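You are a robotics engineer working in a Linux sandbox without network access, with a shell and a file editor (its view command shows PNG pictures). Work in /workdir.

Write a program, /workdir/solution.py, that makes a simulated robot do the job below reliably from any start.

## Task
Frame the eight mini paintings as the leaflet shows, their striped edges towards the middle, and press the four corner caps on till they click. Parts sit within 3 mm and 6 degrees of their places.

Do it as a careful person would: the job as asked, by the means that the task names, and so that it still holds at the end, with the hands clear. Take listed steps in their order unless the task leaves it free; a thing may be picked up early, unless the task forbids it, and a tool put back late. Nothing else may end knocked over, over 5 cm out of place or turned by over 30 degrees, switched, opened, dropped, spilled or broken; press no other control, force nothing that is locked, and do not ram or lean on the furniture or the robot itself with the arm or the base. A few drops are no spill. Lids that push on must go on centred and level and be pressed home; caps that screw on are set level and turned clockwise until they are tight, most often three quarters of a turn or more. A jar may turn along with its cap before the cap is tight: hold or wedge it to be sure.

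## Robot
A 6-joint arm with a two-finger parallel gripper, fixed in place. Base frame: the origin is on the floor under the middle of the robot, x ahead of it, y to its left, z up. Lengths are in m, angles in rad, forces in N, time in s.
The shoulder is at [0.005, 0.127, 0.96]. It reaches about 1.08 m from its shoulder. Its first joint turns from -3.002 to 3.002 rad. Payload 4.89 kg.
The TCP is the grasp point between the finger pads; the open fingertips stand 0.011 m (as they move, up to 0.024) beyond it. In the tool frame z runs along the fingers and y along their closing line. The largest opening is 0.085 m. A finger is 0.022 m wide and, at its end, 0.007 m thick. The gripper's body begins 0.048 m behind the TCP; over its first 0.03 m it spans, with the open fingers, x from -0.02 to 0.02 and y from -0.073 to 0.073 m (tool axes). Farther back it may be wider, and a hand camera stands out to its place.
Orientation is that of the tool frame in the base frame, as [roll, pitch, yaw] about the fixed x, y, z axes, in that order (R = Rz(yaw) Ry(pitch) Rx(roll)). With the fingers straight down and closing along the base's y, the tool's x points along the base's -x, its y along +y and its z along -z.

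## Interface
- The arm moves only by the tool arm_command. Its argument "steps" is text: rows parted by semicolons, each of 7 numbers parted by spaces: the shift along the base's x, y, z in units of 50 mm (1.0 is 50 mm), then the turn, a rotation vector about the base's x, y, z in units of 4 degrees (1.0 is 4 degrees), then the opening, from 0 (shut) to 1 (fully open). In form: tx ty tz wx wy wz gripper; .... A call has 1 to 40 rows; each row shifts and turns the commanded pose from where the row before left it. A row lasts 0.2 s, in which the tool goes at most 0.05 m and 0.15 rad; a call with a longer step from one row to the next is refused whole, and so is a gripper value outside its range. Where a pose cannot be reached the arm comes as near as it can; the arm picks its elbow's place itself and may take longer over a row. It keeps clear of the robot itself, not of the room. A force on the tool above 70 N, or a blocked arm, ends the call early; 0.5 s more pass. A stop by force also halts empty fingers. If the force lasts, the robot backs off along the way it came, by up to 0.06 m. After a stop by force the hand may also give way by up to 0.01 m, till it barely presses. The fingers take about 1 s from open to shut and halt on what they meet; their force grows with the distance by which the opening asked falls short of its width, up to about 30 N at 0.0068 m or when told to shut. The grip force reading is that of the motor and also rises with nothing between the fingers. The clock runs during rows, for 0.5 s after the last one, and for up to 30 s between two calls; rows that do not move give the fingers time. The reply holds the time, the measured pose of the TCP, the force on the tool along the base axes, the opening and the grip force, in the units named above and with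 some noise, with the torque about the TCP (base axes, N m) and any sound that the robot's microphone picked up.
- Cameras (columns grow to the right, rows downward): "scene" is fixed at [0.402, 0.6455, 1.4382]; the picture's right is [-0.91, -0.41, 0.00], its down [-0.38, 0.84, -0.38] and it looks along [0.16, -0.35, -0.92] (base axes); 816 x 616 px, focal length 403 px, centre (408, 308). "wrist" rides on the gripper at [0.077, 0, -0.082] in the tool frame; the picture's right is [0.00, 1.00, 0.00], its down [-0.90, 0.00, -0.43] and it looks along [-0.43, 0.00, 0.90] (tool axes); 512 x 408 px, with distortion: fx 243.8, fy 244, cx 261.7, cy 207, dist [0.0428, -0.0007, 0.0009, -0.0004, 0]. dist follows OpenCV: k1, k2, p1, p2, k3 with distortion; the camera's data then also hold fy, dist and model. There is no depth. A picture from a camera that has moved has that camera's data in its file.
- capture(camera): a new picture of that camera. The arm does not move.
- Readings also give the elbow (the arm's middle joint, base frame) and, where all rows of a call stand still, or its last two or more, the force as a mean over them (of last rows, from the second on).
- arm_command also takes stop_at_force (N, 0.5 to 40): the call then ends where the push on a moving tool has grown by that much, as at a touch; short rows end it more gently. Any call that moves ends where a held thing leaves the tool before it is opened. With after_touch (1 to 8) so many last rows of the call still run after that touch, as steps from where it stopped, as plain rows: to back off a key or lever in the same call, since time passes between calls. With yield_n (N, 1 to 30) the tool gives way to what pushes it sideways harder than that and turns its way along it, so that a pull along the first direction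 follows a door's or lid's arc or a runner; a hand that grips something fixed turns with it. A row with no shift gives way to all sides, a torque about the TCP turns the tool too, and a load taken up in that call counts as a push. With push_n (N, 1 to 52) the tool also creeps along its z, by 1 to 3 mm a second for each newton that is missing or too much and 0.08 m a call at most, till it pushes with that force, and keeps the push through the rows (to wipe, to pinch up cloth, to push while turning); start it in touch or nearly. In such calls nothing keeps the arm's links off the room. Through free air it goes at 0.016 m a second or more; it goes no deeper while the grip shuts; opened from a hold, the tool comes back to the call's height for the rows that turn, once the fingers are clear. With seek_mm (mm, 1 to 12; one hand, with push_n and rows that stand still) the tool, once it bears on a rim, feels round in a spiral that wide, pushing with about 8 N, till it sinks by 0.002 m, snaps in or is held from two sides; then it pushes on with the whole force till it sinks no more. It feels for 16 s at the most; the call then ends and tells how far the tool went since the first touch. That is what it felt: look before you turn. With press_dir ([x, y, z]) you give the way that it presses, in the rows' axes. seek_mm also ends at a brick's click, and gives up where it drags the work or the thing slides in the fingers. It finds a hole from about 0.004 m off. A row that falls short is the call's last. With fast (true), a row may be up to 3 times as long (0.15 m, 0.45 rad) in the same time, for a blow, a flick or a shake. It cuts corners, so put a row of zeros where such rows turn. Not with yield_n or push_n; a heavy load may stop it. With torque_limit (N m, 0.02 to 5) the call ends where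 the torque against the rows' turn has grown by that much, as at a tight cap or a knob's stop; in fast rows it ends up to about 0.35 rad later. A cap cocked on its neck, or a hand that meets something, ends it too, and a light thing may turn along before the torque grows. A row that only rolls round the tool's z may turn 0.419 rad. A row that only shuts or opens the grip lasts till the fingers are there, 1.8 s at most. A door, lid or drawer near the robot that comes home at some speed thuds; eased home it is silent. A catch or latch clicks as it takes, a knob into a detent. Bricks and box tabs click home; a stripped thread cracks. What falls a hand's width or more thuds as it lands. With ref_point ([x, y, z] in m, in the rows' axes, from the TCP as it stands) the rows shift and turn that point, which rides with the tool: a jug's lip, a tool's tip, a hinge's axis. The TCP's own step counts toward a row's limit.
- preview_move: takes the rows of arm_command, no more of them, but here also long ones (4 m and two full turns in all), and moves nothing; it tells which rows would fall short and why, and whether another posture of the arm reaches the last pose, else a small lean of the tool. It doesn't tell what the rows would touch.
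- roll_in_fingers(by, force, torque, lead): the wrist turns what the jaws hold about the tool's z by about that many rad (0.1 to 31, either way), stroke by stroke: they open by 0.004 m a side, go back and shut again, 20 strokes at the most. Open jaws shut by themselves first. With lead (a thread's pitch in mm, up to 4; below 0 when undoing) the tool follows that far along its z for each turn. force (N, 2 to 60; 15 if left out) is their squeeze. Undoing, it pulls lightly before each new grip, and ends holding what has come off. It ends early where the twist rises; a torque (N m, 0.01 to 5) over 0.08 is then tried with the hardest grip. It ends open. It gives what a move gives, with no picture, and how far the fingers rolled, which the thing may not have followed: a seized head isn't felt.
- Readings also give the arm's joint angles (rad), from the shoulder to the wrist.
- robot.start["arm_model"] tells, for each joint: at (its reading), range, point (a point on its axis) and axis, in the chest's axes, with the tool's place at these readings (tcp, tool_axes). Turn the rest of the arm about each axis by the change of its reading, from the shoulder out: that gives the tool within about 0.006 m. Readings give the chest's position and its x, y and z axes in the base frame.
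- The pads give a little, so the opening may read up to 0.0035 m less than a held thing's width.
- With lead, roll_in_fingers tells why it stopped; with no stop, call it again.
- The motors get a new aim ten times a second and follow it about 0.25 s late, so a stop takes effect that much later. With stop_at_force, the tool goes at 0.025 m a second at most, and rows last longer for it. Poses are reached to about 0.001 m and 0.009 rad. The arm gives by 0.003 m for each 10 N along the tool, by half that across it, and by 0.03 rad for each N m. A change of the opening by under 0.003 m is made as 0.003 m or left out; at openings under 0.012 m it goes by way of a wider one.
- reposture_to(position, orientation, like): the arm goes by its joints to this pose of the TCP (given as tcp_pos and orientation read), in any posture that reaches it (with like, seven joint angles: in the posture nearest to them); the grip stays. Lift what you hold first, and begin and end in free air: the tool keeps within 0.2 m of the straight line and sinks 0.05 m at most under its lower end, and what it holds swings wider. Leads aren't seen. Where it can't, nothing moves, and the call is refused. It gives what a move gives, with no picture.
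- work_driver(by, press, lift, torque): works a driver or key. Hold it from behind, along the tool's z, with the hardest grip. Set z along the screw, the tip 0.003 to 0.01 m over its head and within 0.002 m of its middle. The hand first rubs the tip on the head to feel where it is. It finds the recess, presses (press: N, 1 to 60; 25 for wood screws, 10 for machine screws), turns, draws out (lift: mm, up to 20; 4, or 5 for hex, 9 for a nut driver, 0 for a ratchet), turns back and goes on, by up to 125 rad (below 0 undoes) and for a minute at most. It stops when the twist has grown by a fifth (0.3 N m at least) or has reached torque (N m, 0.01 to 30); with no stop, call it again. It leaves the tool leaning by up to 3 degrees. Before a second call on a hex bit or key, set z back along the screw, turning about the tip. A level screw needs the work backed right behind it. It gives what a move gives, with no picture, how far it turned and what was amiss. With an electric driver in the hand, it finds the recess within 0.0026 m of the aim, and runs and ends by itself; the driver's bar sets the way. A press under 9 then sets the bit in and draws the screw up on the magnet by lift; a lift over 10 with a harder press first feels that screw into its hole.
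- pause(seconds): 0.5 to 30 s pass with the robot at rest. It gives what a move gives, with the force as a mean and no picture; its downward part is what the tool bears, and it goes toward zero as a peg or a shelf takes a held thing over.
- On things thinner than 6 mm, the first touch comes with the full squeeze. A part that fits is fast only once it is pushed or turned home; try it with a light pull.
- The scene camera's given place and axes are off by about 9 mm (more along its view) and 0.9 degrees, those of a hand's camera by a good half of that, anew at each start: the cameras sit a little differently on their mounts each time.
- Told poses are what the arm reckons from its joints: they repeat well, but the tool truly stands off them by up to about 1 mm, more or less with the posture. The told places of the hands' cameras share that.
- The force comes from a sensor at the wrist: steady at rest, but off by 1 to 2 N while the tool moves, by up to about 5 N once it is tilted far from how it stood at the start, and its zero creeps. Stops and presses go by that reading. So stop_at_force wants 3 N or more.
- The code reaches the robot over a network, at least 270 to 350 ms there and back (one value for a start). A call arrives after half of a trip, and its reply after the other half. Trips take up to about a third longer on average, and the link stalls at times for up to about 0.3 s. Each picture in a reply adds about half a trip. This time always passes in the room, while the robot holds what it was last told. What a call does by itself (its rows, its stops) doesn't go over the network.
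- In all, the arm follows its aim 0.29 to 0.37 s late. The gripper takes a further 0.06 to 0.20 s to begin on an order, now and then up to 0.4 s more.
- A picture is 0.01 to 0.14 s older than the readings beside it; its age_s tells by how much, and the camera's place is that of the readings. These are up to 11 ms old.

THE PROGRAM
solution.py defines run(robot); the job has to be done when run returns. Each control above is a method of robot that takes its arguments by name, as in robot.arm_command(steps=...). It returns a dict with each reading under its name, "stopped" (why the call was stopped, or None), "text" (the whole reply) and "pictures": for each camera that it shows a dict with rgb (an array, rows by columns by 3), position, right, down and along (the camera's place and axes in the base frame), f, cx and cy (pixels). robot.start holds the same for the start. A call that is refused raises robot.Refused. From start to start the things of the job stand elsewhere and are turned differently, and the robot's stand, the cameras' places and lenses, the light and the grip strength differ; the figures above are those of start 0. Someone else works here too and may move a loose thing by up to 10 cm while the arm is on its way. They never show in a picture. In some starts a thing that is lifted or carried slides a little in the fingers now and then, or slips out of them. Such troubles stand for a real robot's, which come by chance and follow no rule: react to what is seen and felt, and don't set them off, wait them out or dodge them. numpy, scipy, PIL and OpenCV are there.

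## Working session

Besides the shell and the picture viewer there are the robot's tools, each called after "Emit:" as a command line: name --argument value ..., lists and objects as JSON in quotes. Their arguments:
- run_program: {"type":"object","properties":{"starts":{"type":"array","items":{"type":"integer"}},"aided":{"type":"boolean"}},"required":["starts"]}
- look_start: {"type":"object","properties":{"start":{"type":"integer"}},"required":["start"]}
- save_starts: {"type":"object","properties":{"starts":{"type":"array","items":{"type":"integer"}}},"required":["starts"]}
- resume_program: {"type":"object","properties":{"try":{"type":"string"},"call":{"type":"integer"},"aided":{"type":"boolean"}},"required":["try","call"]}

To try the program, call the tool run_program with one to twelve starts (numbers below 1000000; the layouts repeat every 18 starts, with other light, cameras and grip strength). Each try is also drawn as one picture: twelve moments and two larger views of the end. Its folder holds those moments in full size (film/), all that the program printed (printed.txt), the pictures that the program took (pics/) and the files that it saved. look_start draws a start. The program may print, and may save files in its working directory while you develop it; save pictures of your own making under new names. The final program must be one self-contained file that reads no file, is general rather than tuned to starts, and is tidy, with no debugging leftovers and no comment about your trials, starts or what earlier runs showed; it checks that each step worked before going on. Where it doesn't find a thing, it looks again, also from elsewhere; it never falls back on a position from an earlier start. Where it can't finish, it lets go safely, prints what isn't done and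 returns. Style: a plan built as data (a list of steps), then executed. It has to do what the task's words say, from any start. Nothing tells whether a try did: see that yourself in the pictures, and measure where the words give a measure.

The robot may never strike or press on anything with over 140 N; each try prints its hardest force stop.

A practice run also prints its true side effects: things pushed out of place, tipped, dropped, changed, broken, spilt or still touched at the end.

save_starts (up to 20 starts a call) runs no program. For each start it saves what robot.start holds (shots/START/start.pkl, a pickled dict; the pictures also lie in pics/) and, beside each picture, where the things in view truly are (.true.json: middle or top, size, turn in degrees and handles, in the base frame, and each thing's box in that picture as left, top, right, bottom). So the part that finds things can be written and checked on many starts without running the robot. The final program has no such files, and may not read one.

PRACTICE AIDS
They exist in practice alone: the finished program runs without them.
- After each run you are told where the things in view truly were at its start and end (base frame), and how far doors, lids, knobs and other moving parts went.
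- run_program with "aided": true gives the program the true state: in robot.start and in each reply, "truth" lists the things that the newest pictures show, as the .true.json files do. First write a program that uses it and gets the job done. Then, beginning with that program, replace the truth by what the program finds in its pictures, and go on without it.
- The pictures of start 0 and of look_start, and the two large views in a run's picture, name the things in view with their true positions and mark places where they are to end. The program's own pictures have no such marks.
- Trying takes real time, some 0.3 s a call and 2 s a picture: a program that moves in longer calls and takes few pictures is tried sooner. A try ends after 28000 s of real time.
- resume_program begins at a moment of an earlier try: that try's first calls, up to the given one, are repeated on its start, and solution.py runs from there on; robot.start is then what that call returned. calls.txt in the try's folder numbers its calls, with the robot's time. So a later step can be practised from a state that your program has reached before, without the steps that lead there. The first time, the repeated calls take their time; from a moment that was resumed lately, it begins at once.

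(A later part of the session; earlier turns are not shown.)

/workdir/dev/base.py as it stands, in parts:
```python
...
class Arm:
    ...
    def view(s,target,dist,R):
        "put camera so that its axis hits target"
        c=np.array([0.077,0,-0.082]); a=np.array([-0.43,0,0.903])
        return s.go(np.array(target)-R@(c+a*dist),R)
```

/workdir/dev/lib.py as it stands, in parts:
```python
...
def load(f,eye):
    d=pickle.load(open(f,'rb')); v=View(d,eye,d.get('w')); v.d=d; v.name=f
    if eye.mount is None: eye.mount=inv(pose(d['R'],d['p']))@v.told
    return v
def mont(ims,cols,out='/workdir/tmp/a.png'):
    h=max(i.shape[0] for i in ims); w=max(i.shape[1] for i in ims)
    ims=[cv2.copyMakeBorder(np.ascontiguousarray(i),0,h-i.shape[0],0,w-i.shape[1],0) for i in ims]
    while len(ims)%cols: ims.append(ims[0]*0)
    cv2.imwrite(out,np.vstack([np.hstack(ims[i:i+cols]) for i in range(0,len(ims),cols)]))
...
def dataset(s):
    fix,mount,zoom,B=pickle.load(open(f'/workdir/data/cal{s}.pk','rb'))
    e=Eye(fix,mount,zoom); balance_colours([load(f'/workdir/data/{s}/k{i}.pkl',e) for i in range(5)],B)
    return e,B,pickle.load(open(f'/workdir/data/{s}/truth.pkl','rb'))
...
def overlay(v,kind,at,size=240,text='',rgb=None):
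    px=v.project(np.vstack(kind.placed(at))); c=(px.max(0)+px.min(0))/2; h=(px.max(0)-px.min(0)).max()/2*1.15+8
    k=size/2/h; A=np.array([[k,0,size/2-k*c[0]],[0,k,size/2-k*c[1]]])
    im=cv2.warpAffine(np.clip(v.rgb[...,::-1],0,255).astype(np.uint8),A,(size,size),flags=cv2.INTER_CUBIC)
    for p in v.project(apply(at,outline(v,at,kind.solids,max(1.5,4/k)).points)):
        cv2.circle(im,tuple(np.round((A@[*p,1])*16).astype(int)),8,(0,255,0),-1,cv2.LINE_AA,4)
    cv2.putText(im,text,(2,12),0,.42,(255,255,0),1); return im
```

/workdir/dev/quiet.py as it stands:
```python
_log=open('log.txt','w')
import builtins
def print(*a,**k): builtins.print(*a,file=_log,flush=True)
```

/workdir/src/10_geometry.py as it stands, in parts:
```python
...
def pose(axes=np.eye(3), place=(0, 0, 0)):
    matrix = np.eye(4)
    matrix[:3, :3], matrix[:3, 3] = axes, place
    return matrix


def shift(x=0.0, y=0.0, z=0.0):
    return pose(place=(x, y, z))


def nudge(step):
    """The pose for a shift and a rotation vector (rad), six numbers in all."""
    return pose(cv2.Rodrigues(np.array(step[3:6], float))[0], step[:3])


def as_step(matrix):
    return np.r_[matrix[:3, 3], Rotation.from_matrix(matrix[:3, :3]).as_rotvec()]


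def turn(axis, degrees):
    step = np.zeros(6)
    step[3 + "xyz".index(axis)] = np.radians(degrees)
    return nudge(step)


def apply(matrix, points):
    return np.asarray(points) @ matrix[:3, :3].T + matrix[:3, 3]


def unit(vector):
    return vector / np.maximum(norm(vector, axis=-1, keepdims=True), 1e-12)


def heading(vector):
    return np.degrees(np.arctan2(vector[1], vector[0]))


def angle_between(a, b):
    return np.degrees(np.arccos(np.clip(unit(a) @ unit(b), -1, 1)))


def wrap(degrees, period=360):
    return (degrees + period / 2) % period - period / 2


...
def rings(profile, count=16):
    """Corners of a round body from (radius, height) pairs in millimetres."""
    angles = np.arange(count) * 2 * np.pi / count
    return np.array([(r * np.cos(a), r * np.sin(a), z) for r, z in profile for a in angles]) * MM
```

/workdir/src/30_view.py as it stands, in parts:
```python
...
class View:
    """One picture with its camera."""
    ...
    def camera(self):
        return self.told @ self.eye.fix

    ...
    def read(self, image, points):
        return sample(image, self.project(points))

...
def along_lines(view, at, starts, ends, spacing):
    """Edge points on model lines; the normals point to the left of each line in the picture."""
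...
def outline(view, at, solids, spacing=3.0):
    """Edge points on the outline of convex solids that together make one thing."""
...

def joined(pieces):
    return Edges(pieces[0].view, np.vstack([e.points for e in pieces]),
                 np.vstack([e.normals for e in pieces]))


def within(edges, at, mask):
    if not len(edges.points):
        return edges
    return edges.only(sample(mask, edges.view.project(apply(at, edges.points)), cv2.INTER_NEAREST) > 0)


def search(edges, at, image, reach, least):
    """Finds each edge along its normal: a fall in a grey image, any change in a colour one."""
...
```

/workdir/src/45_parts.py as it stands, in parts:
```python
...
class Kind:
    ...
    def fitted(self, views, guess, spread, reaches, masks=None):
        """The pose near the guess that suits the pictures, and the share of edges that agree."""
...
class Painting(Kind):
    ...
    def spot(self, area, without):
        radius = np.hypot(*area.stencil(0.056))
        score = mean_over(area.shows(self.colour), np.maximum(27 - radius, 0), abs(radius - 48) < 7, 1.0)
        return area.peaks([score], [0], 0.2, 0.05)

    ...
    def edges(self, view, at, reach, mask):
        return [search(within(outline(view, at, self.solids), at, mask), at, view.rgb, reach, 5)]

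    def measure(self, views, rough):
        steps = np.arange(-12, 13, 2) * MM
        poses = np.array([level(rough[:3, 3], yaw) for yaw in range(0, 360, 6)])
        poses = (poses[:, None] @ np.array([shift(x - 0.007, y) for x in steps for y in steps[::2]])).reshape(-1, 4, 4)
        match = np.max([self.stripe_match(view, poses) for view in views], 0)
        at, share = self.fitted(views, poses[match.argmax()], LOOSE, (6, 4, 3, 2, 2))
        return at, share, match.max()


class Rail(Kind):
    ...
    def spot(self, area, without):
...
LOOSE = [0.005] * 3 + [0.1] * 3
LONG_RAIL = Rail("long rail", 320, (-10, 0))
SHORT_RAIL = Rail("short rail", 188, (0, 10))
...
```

View /workdir/tmp/a.png

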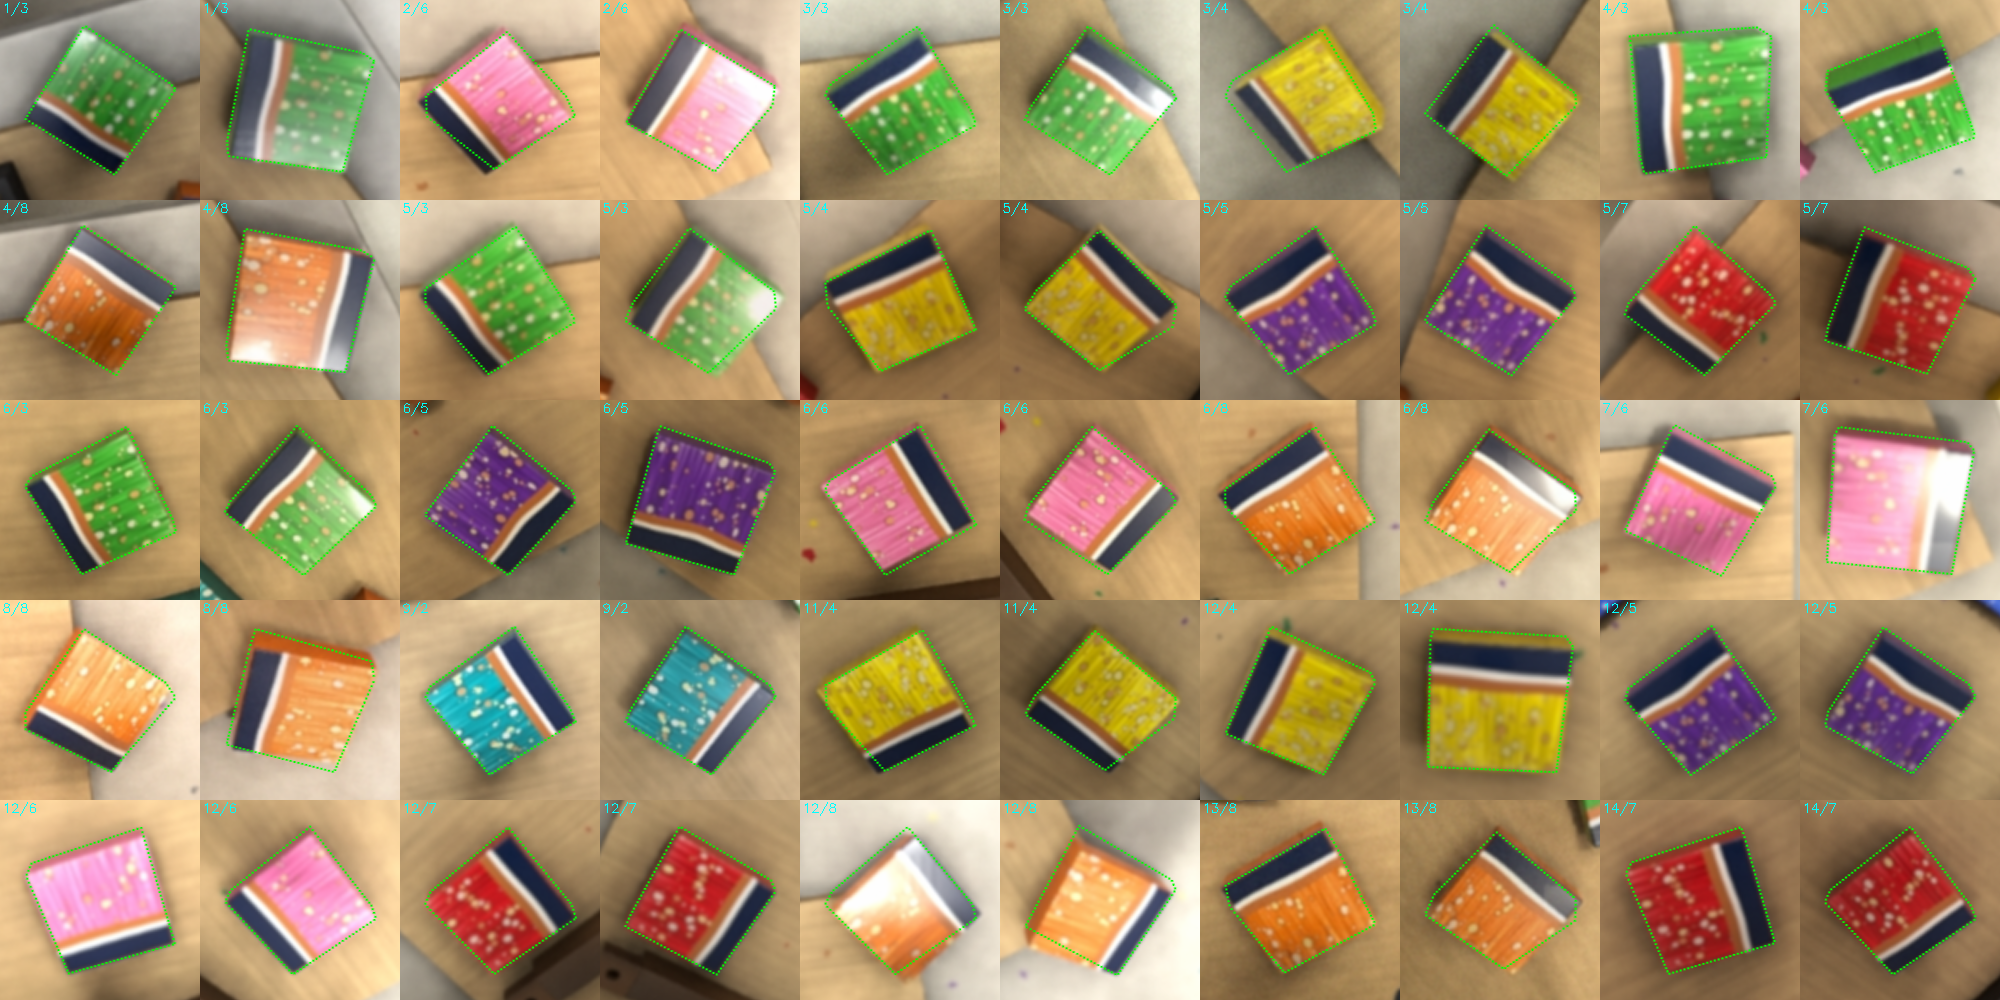

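```bash
cd /workdir && python3 - <<'E'
p='/workdir/src/45_parts.py'; s=open(p).read()
s=s.replace('''        return [search(within(outline(view, at, self.solids), at, mask), at, view.rgb, reach, 5)]

    def measure(self, views, rough):
        steps''','''        return [search(within(box_edges(view, at, self.solids[0]), at, mask), at, view.rgb, reach, 5)]

    def measure(self, views, rough):
        steps''')
s=s.replace('''        at, share = self.fitted(views, poses[match.argmax()], LOOSE, (6, 4, 3, 2, 2))
        return at, share, match.max()''','''        flat, share = self.fitted(views, poses[match.argmax()], LEVEL, (6, 4, 3, 2, 2))
        fits = [self.fitted(views, flat @ turn(axis, tilt), LOOSE, (4, 3, 2, 2)) for axis in "xy" for tilt in (-11, 11)]
        at, share = max(fits + [(flat, share + 0.04)], key=lambda f: f[1])
        return at, share, match.max()''')
s=s.replace("LOOSE = ","LEVEL = [0.005] * 3 + [0, 0, 0.1]\nLOOSE = ")
open(p,'w').write(s)
p='/workdir/src/30_view.py'; s=open(p).read()
s=s.replace('''def joined(pieces):''','''def box_edges(view, at, corners, spacing=3.0):
    """Edge points on every edge of a box that faces the camera."""
    eye = apply(inv(at), view.camera[:3, 3])
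    facing = (eye - corners) * (corners - corners.mean(0)) > 0
    pairs = np.array([(k, k + bit) for axis, bit in enumerate((4, 2, 1)) for k in range(8)
                      if not k & bit and np.delete(facing[k], axis).any()])
    return along_lines(view, at, corners[pairs[:, 0]], corners[pairs[:, 1]], spacing)


def joined(pieces):''')
open(p,'w').write(s)
E
export OMP_NUM_THREADS=1; sed -i 's/sh<0.8 /sh<0.72 /' tmp/t.py; python3 tmp/t.py tmp/a.png $(seq 0 17) > tmp/a.txt &
cat > tmp/t2.py <<'E'
exec(open('/workdir/dev/lib.py').read())
ims=[]; E=[]
for s in map(int,sys.argv[2:]):
  e,B,T=dataset(s); t0=time.time()
  for j in range(9,13):
    t=T[j]; kind=LONG_RAIL if j%2 else SHORT_RAIL
    vs=[load(f'/workdir/data/{s}/t{j}_{k}.pkl',e) for k in (0,1)]
    c=kind.spot(Map(vs,[*t['centre'][:2],0.761],(0.22,0.22)),[])
    if not c: print(s,j,'none'); continue
    c=min(c,key=lambda a:norm(a[:3,3]-t['centre']))
    at,sh,m=kind.measure(vs,c@shift(z=-0.002))
    d=(at[:3,3]-t['centre'])*1000; dy=wrap(heading(at[:3,0])-t['yaw'],180); ti=angle_between(at[:3,2],UP)
    E.append([*d,dy,ti-t['tilt'],sh])
    if norm(d)>2.5 or abs(dy)>2 or abs(ti-t['tilt'])>4 or sh<0.75 or t['tilt']>3:
        print(s,j,d,'yaw %.1f tilt %.1f/%d share %.2f'%(dy,ti,t['tilt'],sh),m)
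        ims+=[overlay(v,kind,at,330,f'{s}/{j}') for v in vs]
E=np.array(E); print(np.median(E,0),E.std(0),time.time()-t0)
mont(ims[:24],6,sys.argv[1])
E
python3 tmp/t2.py tmp/b.png $(seq 0 17); wait; cat tmp/a.txt
```

```text
0 9 [ 4.1   0.36 -6.61] yaw -0.7 tilt 127.1/0 share 0.84 [0.8  0.74 0.84 0.76]
0 11 [ 2.92 -0.13 -2.53] yaw -0.3 tilt 115.7/0 share 0.85 [0.82 0.82 0.74 0.85]
1 9 [ 1.39  1.96 -1.19] yaw -0.2 tilt 8.6/0 share 0.82 [0.82 0.81 0.75 0.82]
1 11 [ 3.    1.49 -3.69] yaw 0.0 tilt 116.4/0 share 0.84 [0.81 0.79 0.75 0.84]
1 12 [ 0.59  0.83 -1.21] yaw -0.2 tilt 26.7/28 share 0.83 [0.83 0.78 0.61 0.73]
2 9 [ 3.66  1.3  -4.77] yaw -0.0 tilt 131.3/0 share 0.84 [0.81 0.76 0.84 0.8 ]
2 12 [ 0.22 -0.12  0.11] yaw -0.4 tilt 6.9/7 share 0.89 [0.89 0.81 0.74 0.82]
3 9 [ 2.88  2.52 -6.17] yaw -0.3 tilt 130.5/0 share 0.85 [0.8  0.74 0.85 0.78]
3 11 [ 2.83 -1.1  -5.5 ] yaw -0.0 tilt 116.6/0 share 0.80 [0.75 0.76 0.69 0.8 ]
3 12 [-0.56  0.2  -0.89] yaw -0.5 tilt 9.5/10 share 0.87 [0.87 0.75 0.64 0.8 ]
4 9 [ 1.82  0.65 -1.54] yaw -0.7 tilt 11.3/0 share 0.80 [0.8  0.77 0.7  0.79]
4 11 [ 2.24 -1.66 -1.1 ] yaw -0.2 tilt 109.6/0 share 0.88 [0.86 0.84 0.78 0.88]
5 9 [ 4.23 -0.6  -6.55] yaw -0.4 tilt 124.1/0 share 0.86 [0.81 0.73 0.86 0.77]
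5 11 [ 2.66  1.42 -1.78] yaw -0.2 tilt 114.7/0 share 0.85 [0.82 0.81 0.75 0.85]
5 12 [ 1.84 -0.73  2.35] yaw -0.7 tilt 124.1/0 share 0.68 [0.65 0.62 0.68 0.64]
6 9 [ 4.06 -1.28 -7.81] yaw 0.3 tilt 127.9/0 share 0.83 [0.79 0.73 0.83 0.76]
6 11 [ 2.71 -2.14 -2.54] yaw 0.5 tilt 116.0/0 share 0.81 [0.78 0.75 0.68 0.81]
8 11 [ 3.4  -0.82 -2.2 ] yaw -0.1 tilt 116.7/0 share 0.80 [0.79 0.72 0.69 0.8 ]
9 9 [ 2.33 -1.04 -0.5 ] yaw -0.1 tilt 115.1/0 share 0.86 [0.83 0.81 0.75 0.86]
9 11 [ 3.53  7.89 -4.55] yaw -1.3 tilt 107.6/0 share 0.75 [0.73 0.71 0.66 0.75]
9 12 [ 1.64 -1.03  3.27] yaw 0.9 tilt 50.2/0 share 0.74 [0.74 0.69 0.72 0.7 ]
11 10 [ 1.15 -4.51  6.4 ] yaw 0.0 tilt 117.2/90 share 0.84 [0.72 0.73 0.7  0.84]
12 9 [ 4.21 -0.95 -6.31] yaw -0.1 tilt 132.5/0 share 0.86 [0.79 0.78 0.86 0.74]
13 9 [  4.56   0.82 -10.06] yaw -0.3 tilt 127.6/0 share 0.83 [0.79 0.73 0.83 0.76]
13 11 [ 2.98 -0.29 -4.02] yaw -0.1 tilt 117.5/0 share 0.83 [0.8  0.79 0.72 0.83]
13 12 [ 0.61  0.31 -1.27] yaw -0.2 tilt 6.8/7 share 0.92 [0.92 0.86 0.7  0.86]
14 12 [-3.55  1.31 16.54] yaw -3.1 tilt 21.2/20 share 0.66 [0.66 0.63 0.6  0.65]
16 9 [ 0.71  1.5  -1.37] yaw -0.1 tilt 13.6/0 share 0.80 [0.8  0.78 0.71 0.79]
16 11 [ 1.45  1.32 -2.12] yaw 0.1 tilt 117.3/0 share 0.88 [0.86 0.84 0.77 0.88]
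17 9 [ 3.09  1.52 -4.76] yaw -0.2 tilt 118.2/0 share 0.81 [0.79 0.76 0.71 0.81]
[ 0.55  0.18 -0.57 -0.1   1.09  0.89] [ 1.51  1.37  3.28  0.47 53.19  0.07] 1.7638018131256104
3 4 [-1.12 -3.6  -1.02] yaw -0.9 tilt 12.1/16 share 0.68 m 2.46
13 7 [ 0.37  0.42 -0.95] yaw 0.4 tilt 10.3/14 share 0.85 m 2.37
15 7 [ 0.24 -0.06 -0.91] yaw -2.1 tilt 14.6/15 share 0.92 m 2.40
17 5 [-0.32  0.68 -0.21] yaw 0.0 tilt 9.5/13 share 0.81 m 2.33
[ 0.07  0.05 -0.76  0.01  0.    0.92  2.37] [0.51 0.58 0.67 0.61 0.77 0.06 0.08] 1.5119092464447021
```

View /workdir/tmp/b.png

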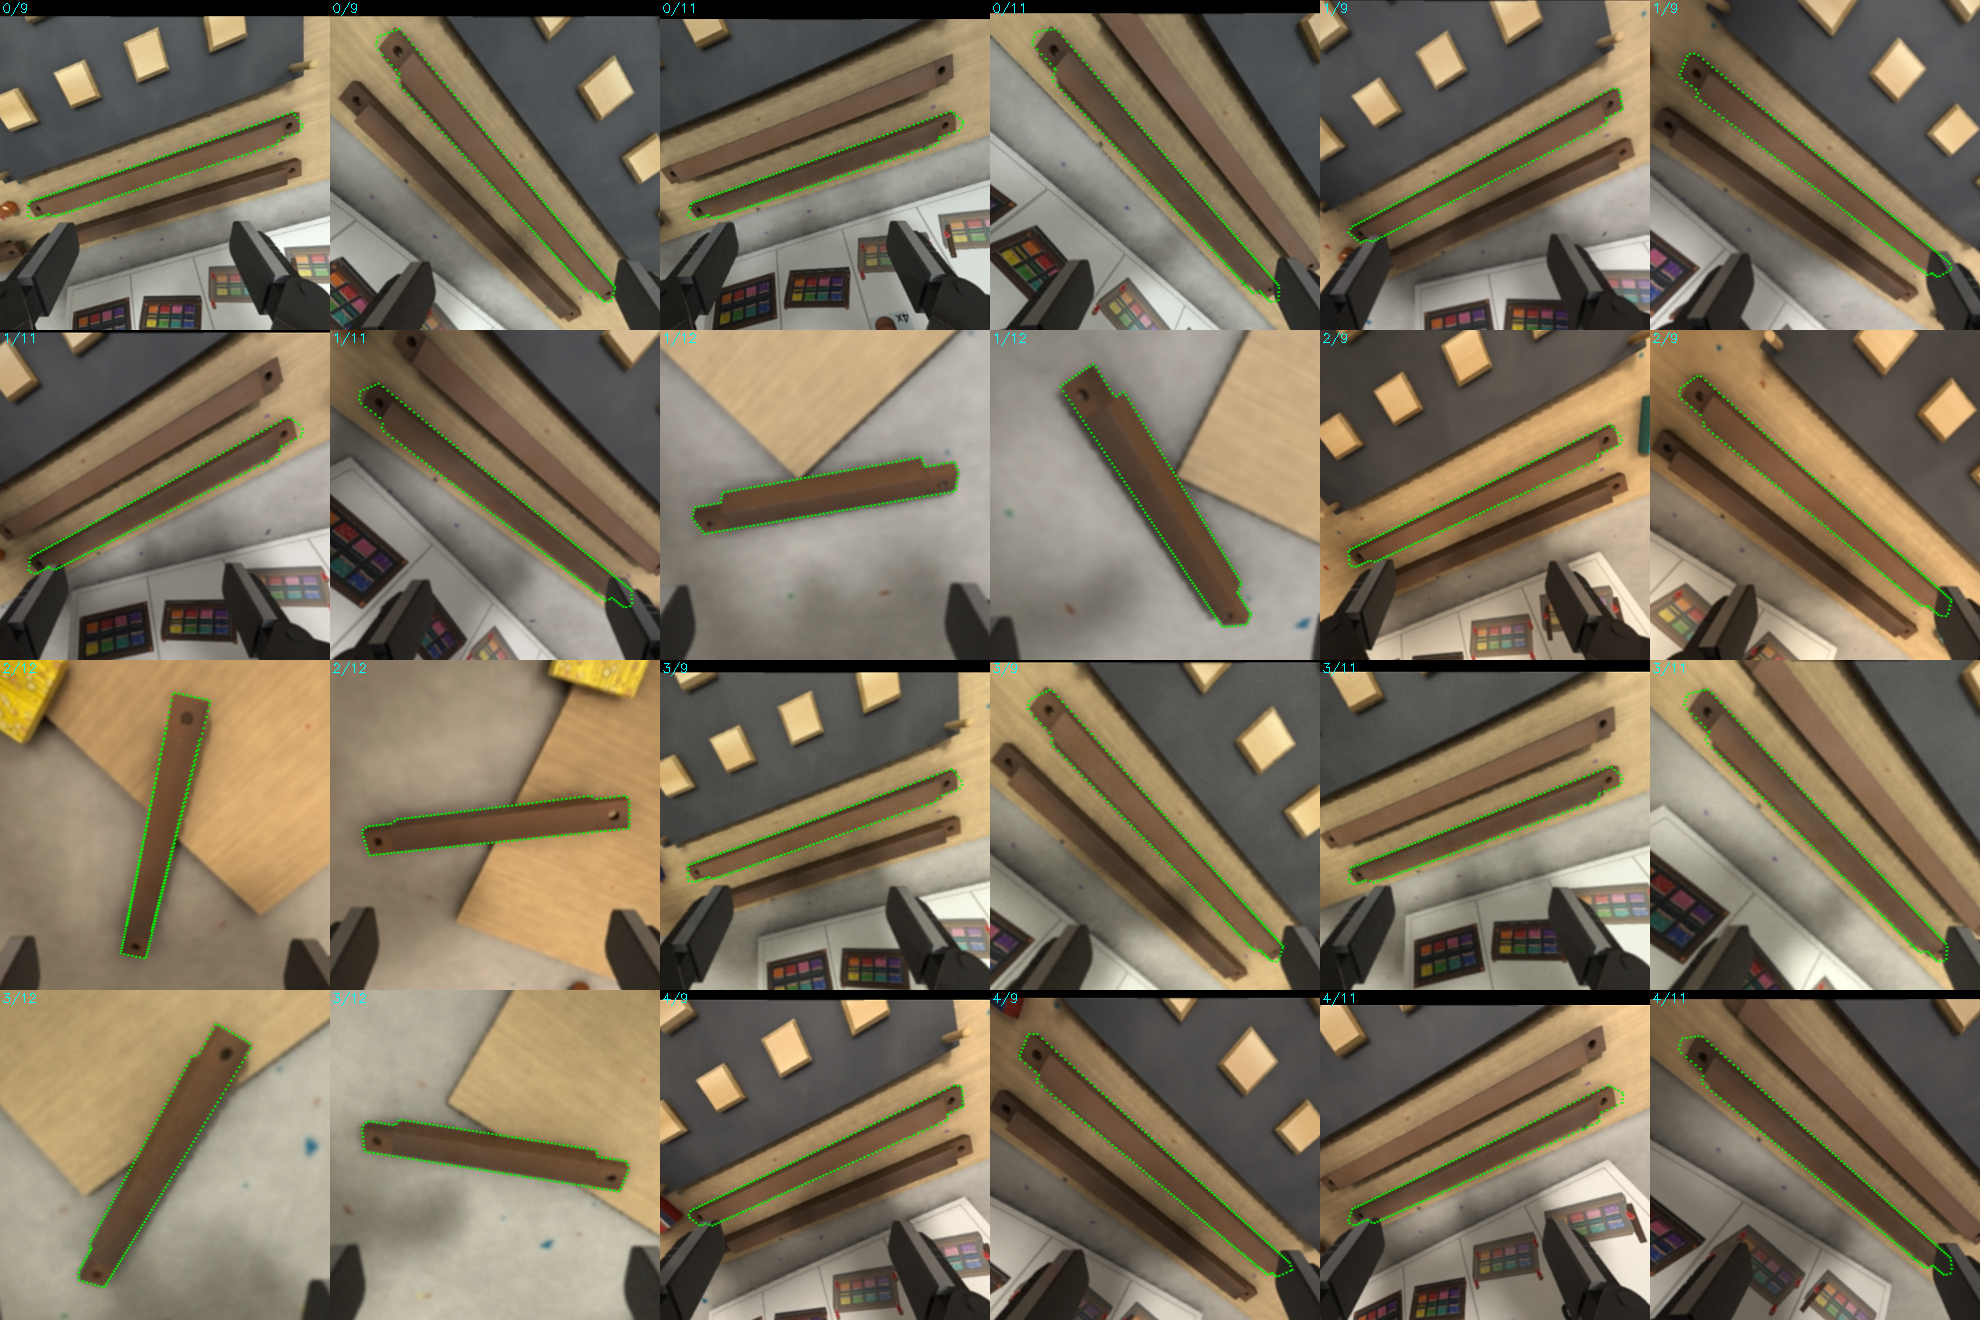

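```bash
cd /workdir && cat > src/20_hand.py <<'E'


# ---------------------------------------------------------------- the robot's shape and reach

WIDEST = 0.085
DOWN = turn("y", 180)
FIRST_AXIS = np.array([0.06, 0.0, 0.96])
HAND_LENGTH, WRIST_LENGTH, WRIST_OFFSET = 0.242, 0.100, 0.134
SHORTEST_STRETCH, LONGEST_STRETCH, WIDEST_ROLL = 0.17, 0.806, 170


def tip_depth(opening):
    """How far the fingertips stand beyond the TCP."""
    return np.interp(opening, np.linspace(0, WIDEST, 6), [24.0, 24.2, 23.2, 20.6, 16.9, 10.8]) * MM


def hand_outline(opening):
    """Convex solids, in the tool frame, that cover what the wrist camera sees of the hand."""
    half, tip = opening / 2 / MM, tip_depth(opening) / MM
    knuckle = box((-17, 17), (half + 3, half + 24), (tip - 64, tip - 50))
    finger = [box((-11, 11), (half, half + 7.5), (tip - 38, tip)),
              np.vstack([box((-8, 8), (half + 4, half + 14), (tip - 5,)),
                         box((-13, 13), (half + 1, half + 21), (tip - 52, tip - 40))]),
              np.vstack([knuckle, box((-18, 18), (14, 66), (-90, -72))])]
    return finger + [s * [1, -1, 1] for s in finger] + [box((-30, 32), (-38, 38), (-85, -64))]


def finger_probes(opening):
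    """Points on the ends of the fingers, in the tool frame."""
    half, tip = opening / 2 / MM, tip_depth(opening) / MM
    finger = np.vstack([box((-11, 0, 11), (half + 1, half + 7), (tip,)),
                        box((-8, 0, 8), (half + 14,), (tip - 6,))])
    return np.vstack([finger, finger * [1, -1, 1]])


BODY_PROBES = np.vstack([box((-20, 20), (-66, -40, 40, 66), (-72,)),
                         box((60, 96), (-22, 0, 22), (-73, -100)),
                         rings([(45, -95), (50, -140), (55, -190), (60, -242)], 8)])


def wrist_axes(place, along):
    """The axes of the fourth and fifth joint for a tool at this place that points this way."""
    outer = place - HAND_LENGTH * along - FIRST_AXIS
    bearing = np.arctan2(outer[1], outer[0]) - np.arcsin(min(WRIST_OFFSET / np.hypot(*outer[:2]), 1))
    sin, cos = np.sin(bearing), np.cos(bearing)
    fifth = np.array([-along[2] * cos, -along[2] * sin, along[0] * cos + along[1] * sin])
    return np.array([-sin, cos, 0.0]), fifth / norm(fifth)


def roll_of(tool):
    """The angle of the last joint."""
    fifth = wrist_axes(tool[:3, 3], tool[:3, 2])[1]
    return np.degrees(np.arctan2(fifth @ tool[:3, 1], -fifth @ tool[:3, 0]))


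def tool_at(place, along, roll):
    fifth = wrist_axes(place, along)[1]
    return pose(np.column_stack([-fifth, np.cross(fifth, along), along]), place) @ turn("z", roll)


def wrist_joints(tool):
    """The middles of the wrist's joints, from the hand towards the elbow."""
    fourth, fifth = wrist_axes(tool[:3, 3], tool[:3, 2])
    return tool[:3, 3] - np.cumsum([HAND_LENGTH * tool[:3, 2], WRIST_LENGTH * fifth, WRIST_OFFSET * fourth], 0)


def reachable(tool):
    stretch = norm(wrist_joints(tool)[2] - FIRST_AXIS)
    return SHORTEST_STRETCH < stretch < LONGEST_STRETCH and abs(roll_of(tool)) < WIDEST_ROLL


def body_probes(tool):
    """Points on the gripper's body, the camera and the underside of the wrist."""
    return np.vstack([apply(tool, BODY_PROBES), wrist_joints(tool) - 0.08 * UP])


def between(start, end, share):
    """A pose on a way on which the last joint turns evenly and the arm is never overstretched."""
    place, along, roll = (a + share * (b - a) for a, b in zip(*((t[:3, 3], t[:3, 2], roll_of(t)) for t in (start, end))))
    tool = tool_at(place, unit(along), roll)
    arm = wrist_joints(tool)[2] - FIRST_AXIS
    excess = norm(arm) - np.clip(norm(arm), SHORTEST_STRETCH, LONGEST_STRETCH + 0.004)
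    return shift(*-excess * unit(arm * [1, 1, 0])) @ tool
E
cat > src/50_arm.py <<'E'


# ---------------------------------------------------------------- moving the arm

class Arm:
    """Commands the robot and keeps its latest readings."""

    def __init__(self, robot):
        self.robot, self.eye = robot, Eye()
        self.note(robot.start)
        self.opening = min(self.width, WIDEST)
        self.eye.mount = inv(self.tool) @ View(robot.start["pictures"]["wrist"], self.eye).told

    def note(self, reply):
        self.reply, self.width = reply, reply["gripper_width"]
        self.tool = pose(Rotation.from_euler("xyz", reply["orientation"]).as_matrix(), reply["tcp_pos"])
        self.force = np.array(reply.get("mean force", reply["contact_force"]))

    def run(self, poses, rests=0, **options):
        """Goes through the poses, one row each; tells whether the move was stopped on the way."""
        poses = list(poses) or [self.tool]
        poses += poses[-1:] * rests
        for first in range(0, len(poses), 40):
            chain, rows = [self.tool] + poses[first:first + 40], []
            for a, b in zip(chain, chain[1:]):
                spin = Rotation.from_matrix(b[:3, :3] @ a[:3, :3].T).as_rotvec()
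                row = *(b[:3, 3] - a[:3, 3]) / 0.05, *np.degrees(spin) / 4, self.opening / WIDEST
                rows.append(" ".join(f"{value:.5f}" for value in row))
            self.note(self.robot.arm_command(steps=";".join(rows), **options))
            if self.reply["stopped"]:
                return True
        return False

    def line(self, goal, stride=0.04, start=None):
        """Poses on the straight way to a goal."""
        start = self.tool if start is None else start
        way = goal[:3, 3] - start[:3, 3]
        spin = as_step(inv(start) @ goal) * [0, 0, 0, 1, 1, 1]
        count = int(max(norm(way) / stride, norm(spin) / 0.14)) + 1
        return [shift(*way * k / count) @ start @ nudge(spin * k / count) for k in range(1, count + 1)]

    def move(self, *goals, stride=0.04, **options):
        starts = (self.tool,) + goals
        return self.run([p for start, goal in zip(starts, goals) for p in self.line(goal, stride, start)], **options)

    def settle(self, goal):
        """Goes to a nearby pose exactly. The arm ignores tiny steps, so it comes from a little above."""
        for _ in range(3):
            miss = as_step(inv(goal) @ self.tool)
            if norm(miss[:3]) < 0.25 * MM and norm(miss[3:]) < 0.0013:
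                return
            self.move(shift(z=0.004) @ goal, goal, rests=1)

    def grip(self, opening):
        self.opening = float(np.clip(opening, 0, WIDEST))
        self.run([], rests=2)

    def look(self):
        return View(self.robot.capture(camera="wrist")["pictures"]["wrist"], self.eye, self.width)

    def gazes(self, target, distance, yaw, ahead, aside):
        """Tool poses, the most upright first, whose camera has the target at these angles from the tool's z."""
        outward = heading(target - FIRST_AXIS)
        sight = unit(np.array([-np.tan(np.radians(ahead)), np.tan(np.radians(aside)), 1]))
        for further, lean in product((0, 0.03, 0.06, 0.1, 0.16), (0, 6, -6, 12, -12, 18, 24, 30, 36, 42, 50)):
            axes = turn("z", outward) @ turn("y", -lean) @ turn("z", yaw - outward) @ DOWN
            tool = shift(*target) @ axes @ shift(*-self.eye.mount[:3, 3] - (distance + further) * sight)
            if reachable(tool):
                yield tool
E
cat > dev/g2.py <<'E'

import pickle
def save(A,name):
    o=A.robot.capture(camera='wrist'); d=dict(o['pictures']['wrist']); d['p']=A.tool[:3,3]; d['R']=A.tool[:3,:3]; d['w']=A.width
    pickle.dump(d,open(name+'.pkl','wb'))
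def goto(A,g):
    n=int(norm(g[:3,3]-A.tool[:3,3])/0.12+abs(roll_of(g)-roll_of(A.tool))/40)+1
    A.move(*[between(A.tool,g,k/n) for k in range(1,n+1)],rests=1)
    print(np.round(as_step(inv(g)@A.tool)*1000,1),round(roll_of(A.tool),1),np.degrees(A.reply['joint angles'][6]).round(1),A.reply['stopped'])
def gaze(A,*a):
    for g in A.gazes(*a):
        if min(apply(g,finger_probes(WIDEST))[:,2].min(),body_probes(g)[:,2].min())>0.749+0.058: return goto(A,g)
    print('NO GAZE',a)
def run(robot):
    A=Arm(robot)
    T=robot.start['truth']; pickle.dump(T,open('truth.pkl','wb'))
    b=np.array(T[0]['centre']); b[2]=0.767
    for i,(d,yaw,ah,asd) in enumerate(((0.2,0,15,0),(0.17,90,12,0),(0.16,160,10,0),(0.17,-90,12,0),(0.16,-20,10,0),(0.22,0,25,25),(0.22,0,0,-25))):
        gaze(A,b,d,yaw,ah,asd); save(A,'k%d'%i)
    for i,dy in enumerate((-0.2,-0.15,0.17,0.22)):
        goto(A,shift(b[0]+0.02,b[1]+dy,1.02)@turn('y',-55)@DOWN); save(A,'l%d'%i)
    i=0
    for dx,dys in ((0.16,(0.44,0.22,0,-0.22,-0.44)),(-0.04,(-0.44,-0.22,0,0.22,0.44))):
        for dy in dys:
            gaze(A,b+[dx,dy,0],0.31,0,14,0); save(A,'o%d'%i); i+=1
    for j,t in sorted(enumerate(T),key=lambda x:-x[1]['centre'][1]):
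        if j==0: continue
        c=np.array(t['centre']); az=heading(c-FIRST_AXIS)
        if 'rail' in t['name']:
            yaw=az+wrap(t['yaw']+90-az,180); d=0.22 if 'long' in t['name'] else 0.19
            L=[(d,yaw,-6,0),(d+0.02,yaw,30,0),(d+0.02,yaw+(160 if yaw<az else -160),22,0)]
        elif 'cap' in t['name']: L=[(0.17,az,0,-22),(0.17,az,8,24),(0.18,az,30,-4)]
        else: L=[(0.19,az,2,-22),(0.19,az,8,24),(0.19,az,28,-4)]
        for k,a in enumerate(L): gaze(A,c,*a); save(A,'t%d_%d'%(j,k))
E
cat > dev/build.sh <<'E'
#!/bin/bash
cd /workdir; cat src/*.py "$@" > solution.py; python3 -m py_compile solution.py
E
chmod +x dev/build.sh; dev/build.sh dev/quiet.py dev/g2.py; ls -la data | head -30
```

```text
total 84
drwxr-xr-x  2 agent agent 4096 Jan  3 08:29 .
drwxr-xr-x 11 agent agent 4096 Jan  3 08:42 ..
lrwxrwxrwx  1 agent agent   18 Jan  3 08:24 0 -> ../runs/005_start0
lrwxrwxrwx  1 agent agent   18 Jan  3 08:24 1 -> ../runs/005_start1
lrwxrwxrwx  1 agent agent   19 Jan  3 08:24 10 -> ../runs/006_start10
lrwxrwxrwx  1 agent agent   19 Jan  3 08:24 11 -> ../runs/006_start11
lrwxrwxrwx  1 agent agent   19 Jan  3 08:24 12 -> ../runs/006_start12
lrwxrwxrwx  1 agent agent   19 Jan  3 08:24 13 -> ../runs/006_start13
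lrwxrwxrwx  1 agent agent   19 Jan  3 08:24 14 -> ../runs/006_start14
lrwxrwxrwx  1 agent agent   19 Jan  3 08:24 15 -> ../runs/006_start15
lrwxrwxrwx  1 agent agent   19 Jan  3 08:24 16 -> ../runs/006_start16
lrwxrwxrwx  1 agent agent   19 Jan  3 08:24 17 -> ../runs/006_start17
lrwxrwxrwx  1 agent agent   18 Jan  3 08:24 2 -> ../runs/005_start2
lrwxrwxrwx  1 agent agent   18 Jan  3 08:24 3 -> ../runs/005_start3
lrwxrwxrwx  1 agent agent   18 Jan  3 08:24 4 -> ../runs/005_start4
lrwxrwxrwx  1 agent agent   18 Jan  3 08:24 5 -> ../runs/005_start5
lrwxrwxrwx  1 agent agent   18 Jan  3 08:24 6 -> ../runs/005_start6
lrwxrwxrwx  1 agent agent   18 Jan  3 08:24 7 -> ../runs/005_start7
lrwxrwxrwx  1 agent agent   18 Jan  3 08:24 8 -> ../runs/005_start8
lrwxrwxrwx  1 agent agent   18 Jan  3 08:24 9 -> ../runs/006_start9
-rw-r--r--  1 agent agent 2086 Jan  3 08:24 all0.pk
-rw-r--r--  1 agent agent  631 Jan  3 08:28 cal0.pk
-rw-r--r--  1 agent agent  631 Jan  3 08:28 cal1.pk
-rw-r--r--  1 agent agent  631 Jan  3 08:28 cal10.pk
-rw-r--r--  1 agent agent  631 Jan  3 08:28 cal11.pk
-rw-r--r--  1 agent agent  631 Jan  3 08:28 cal12.pk
-rw-r--r--  1 agent agent  631 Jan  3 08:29 cal13.pk
-rw-r--r--  1 agent agent  631 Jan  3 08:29 cal14.pk
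-rw-r--r--  1 agent agent  631 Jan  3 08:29 cal15.pk
```

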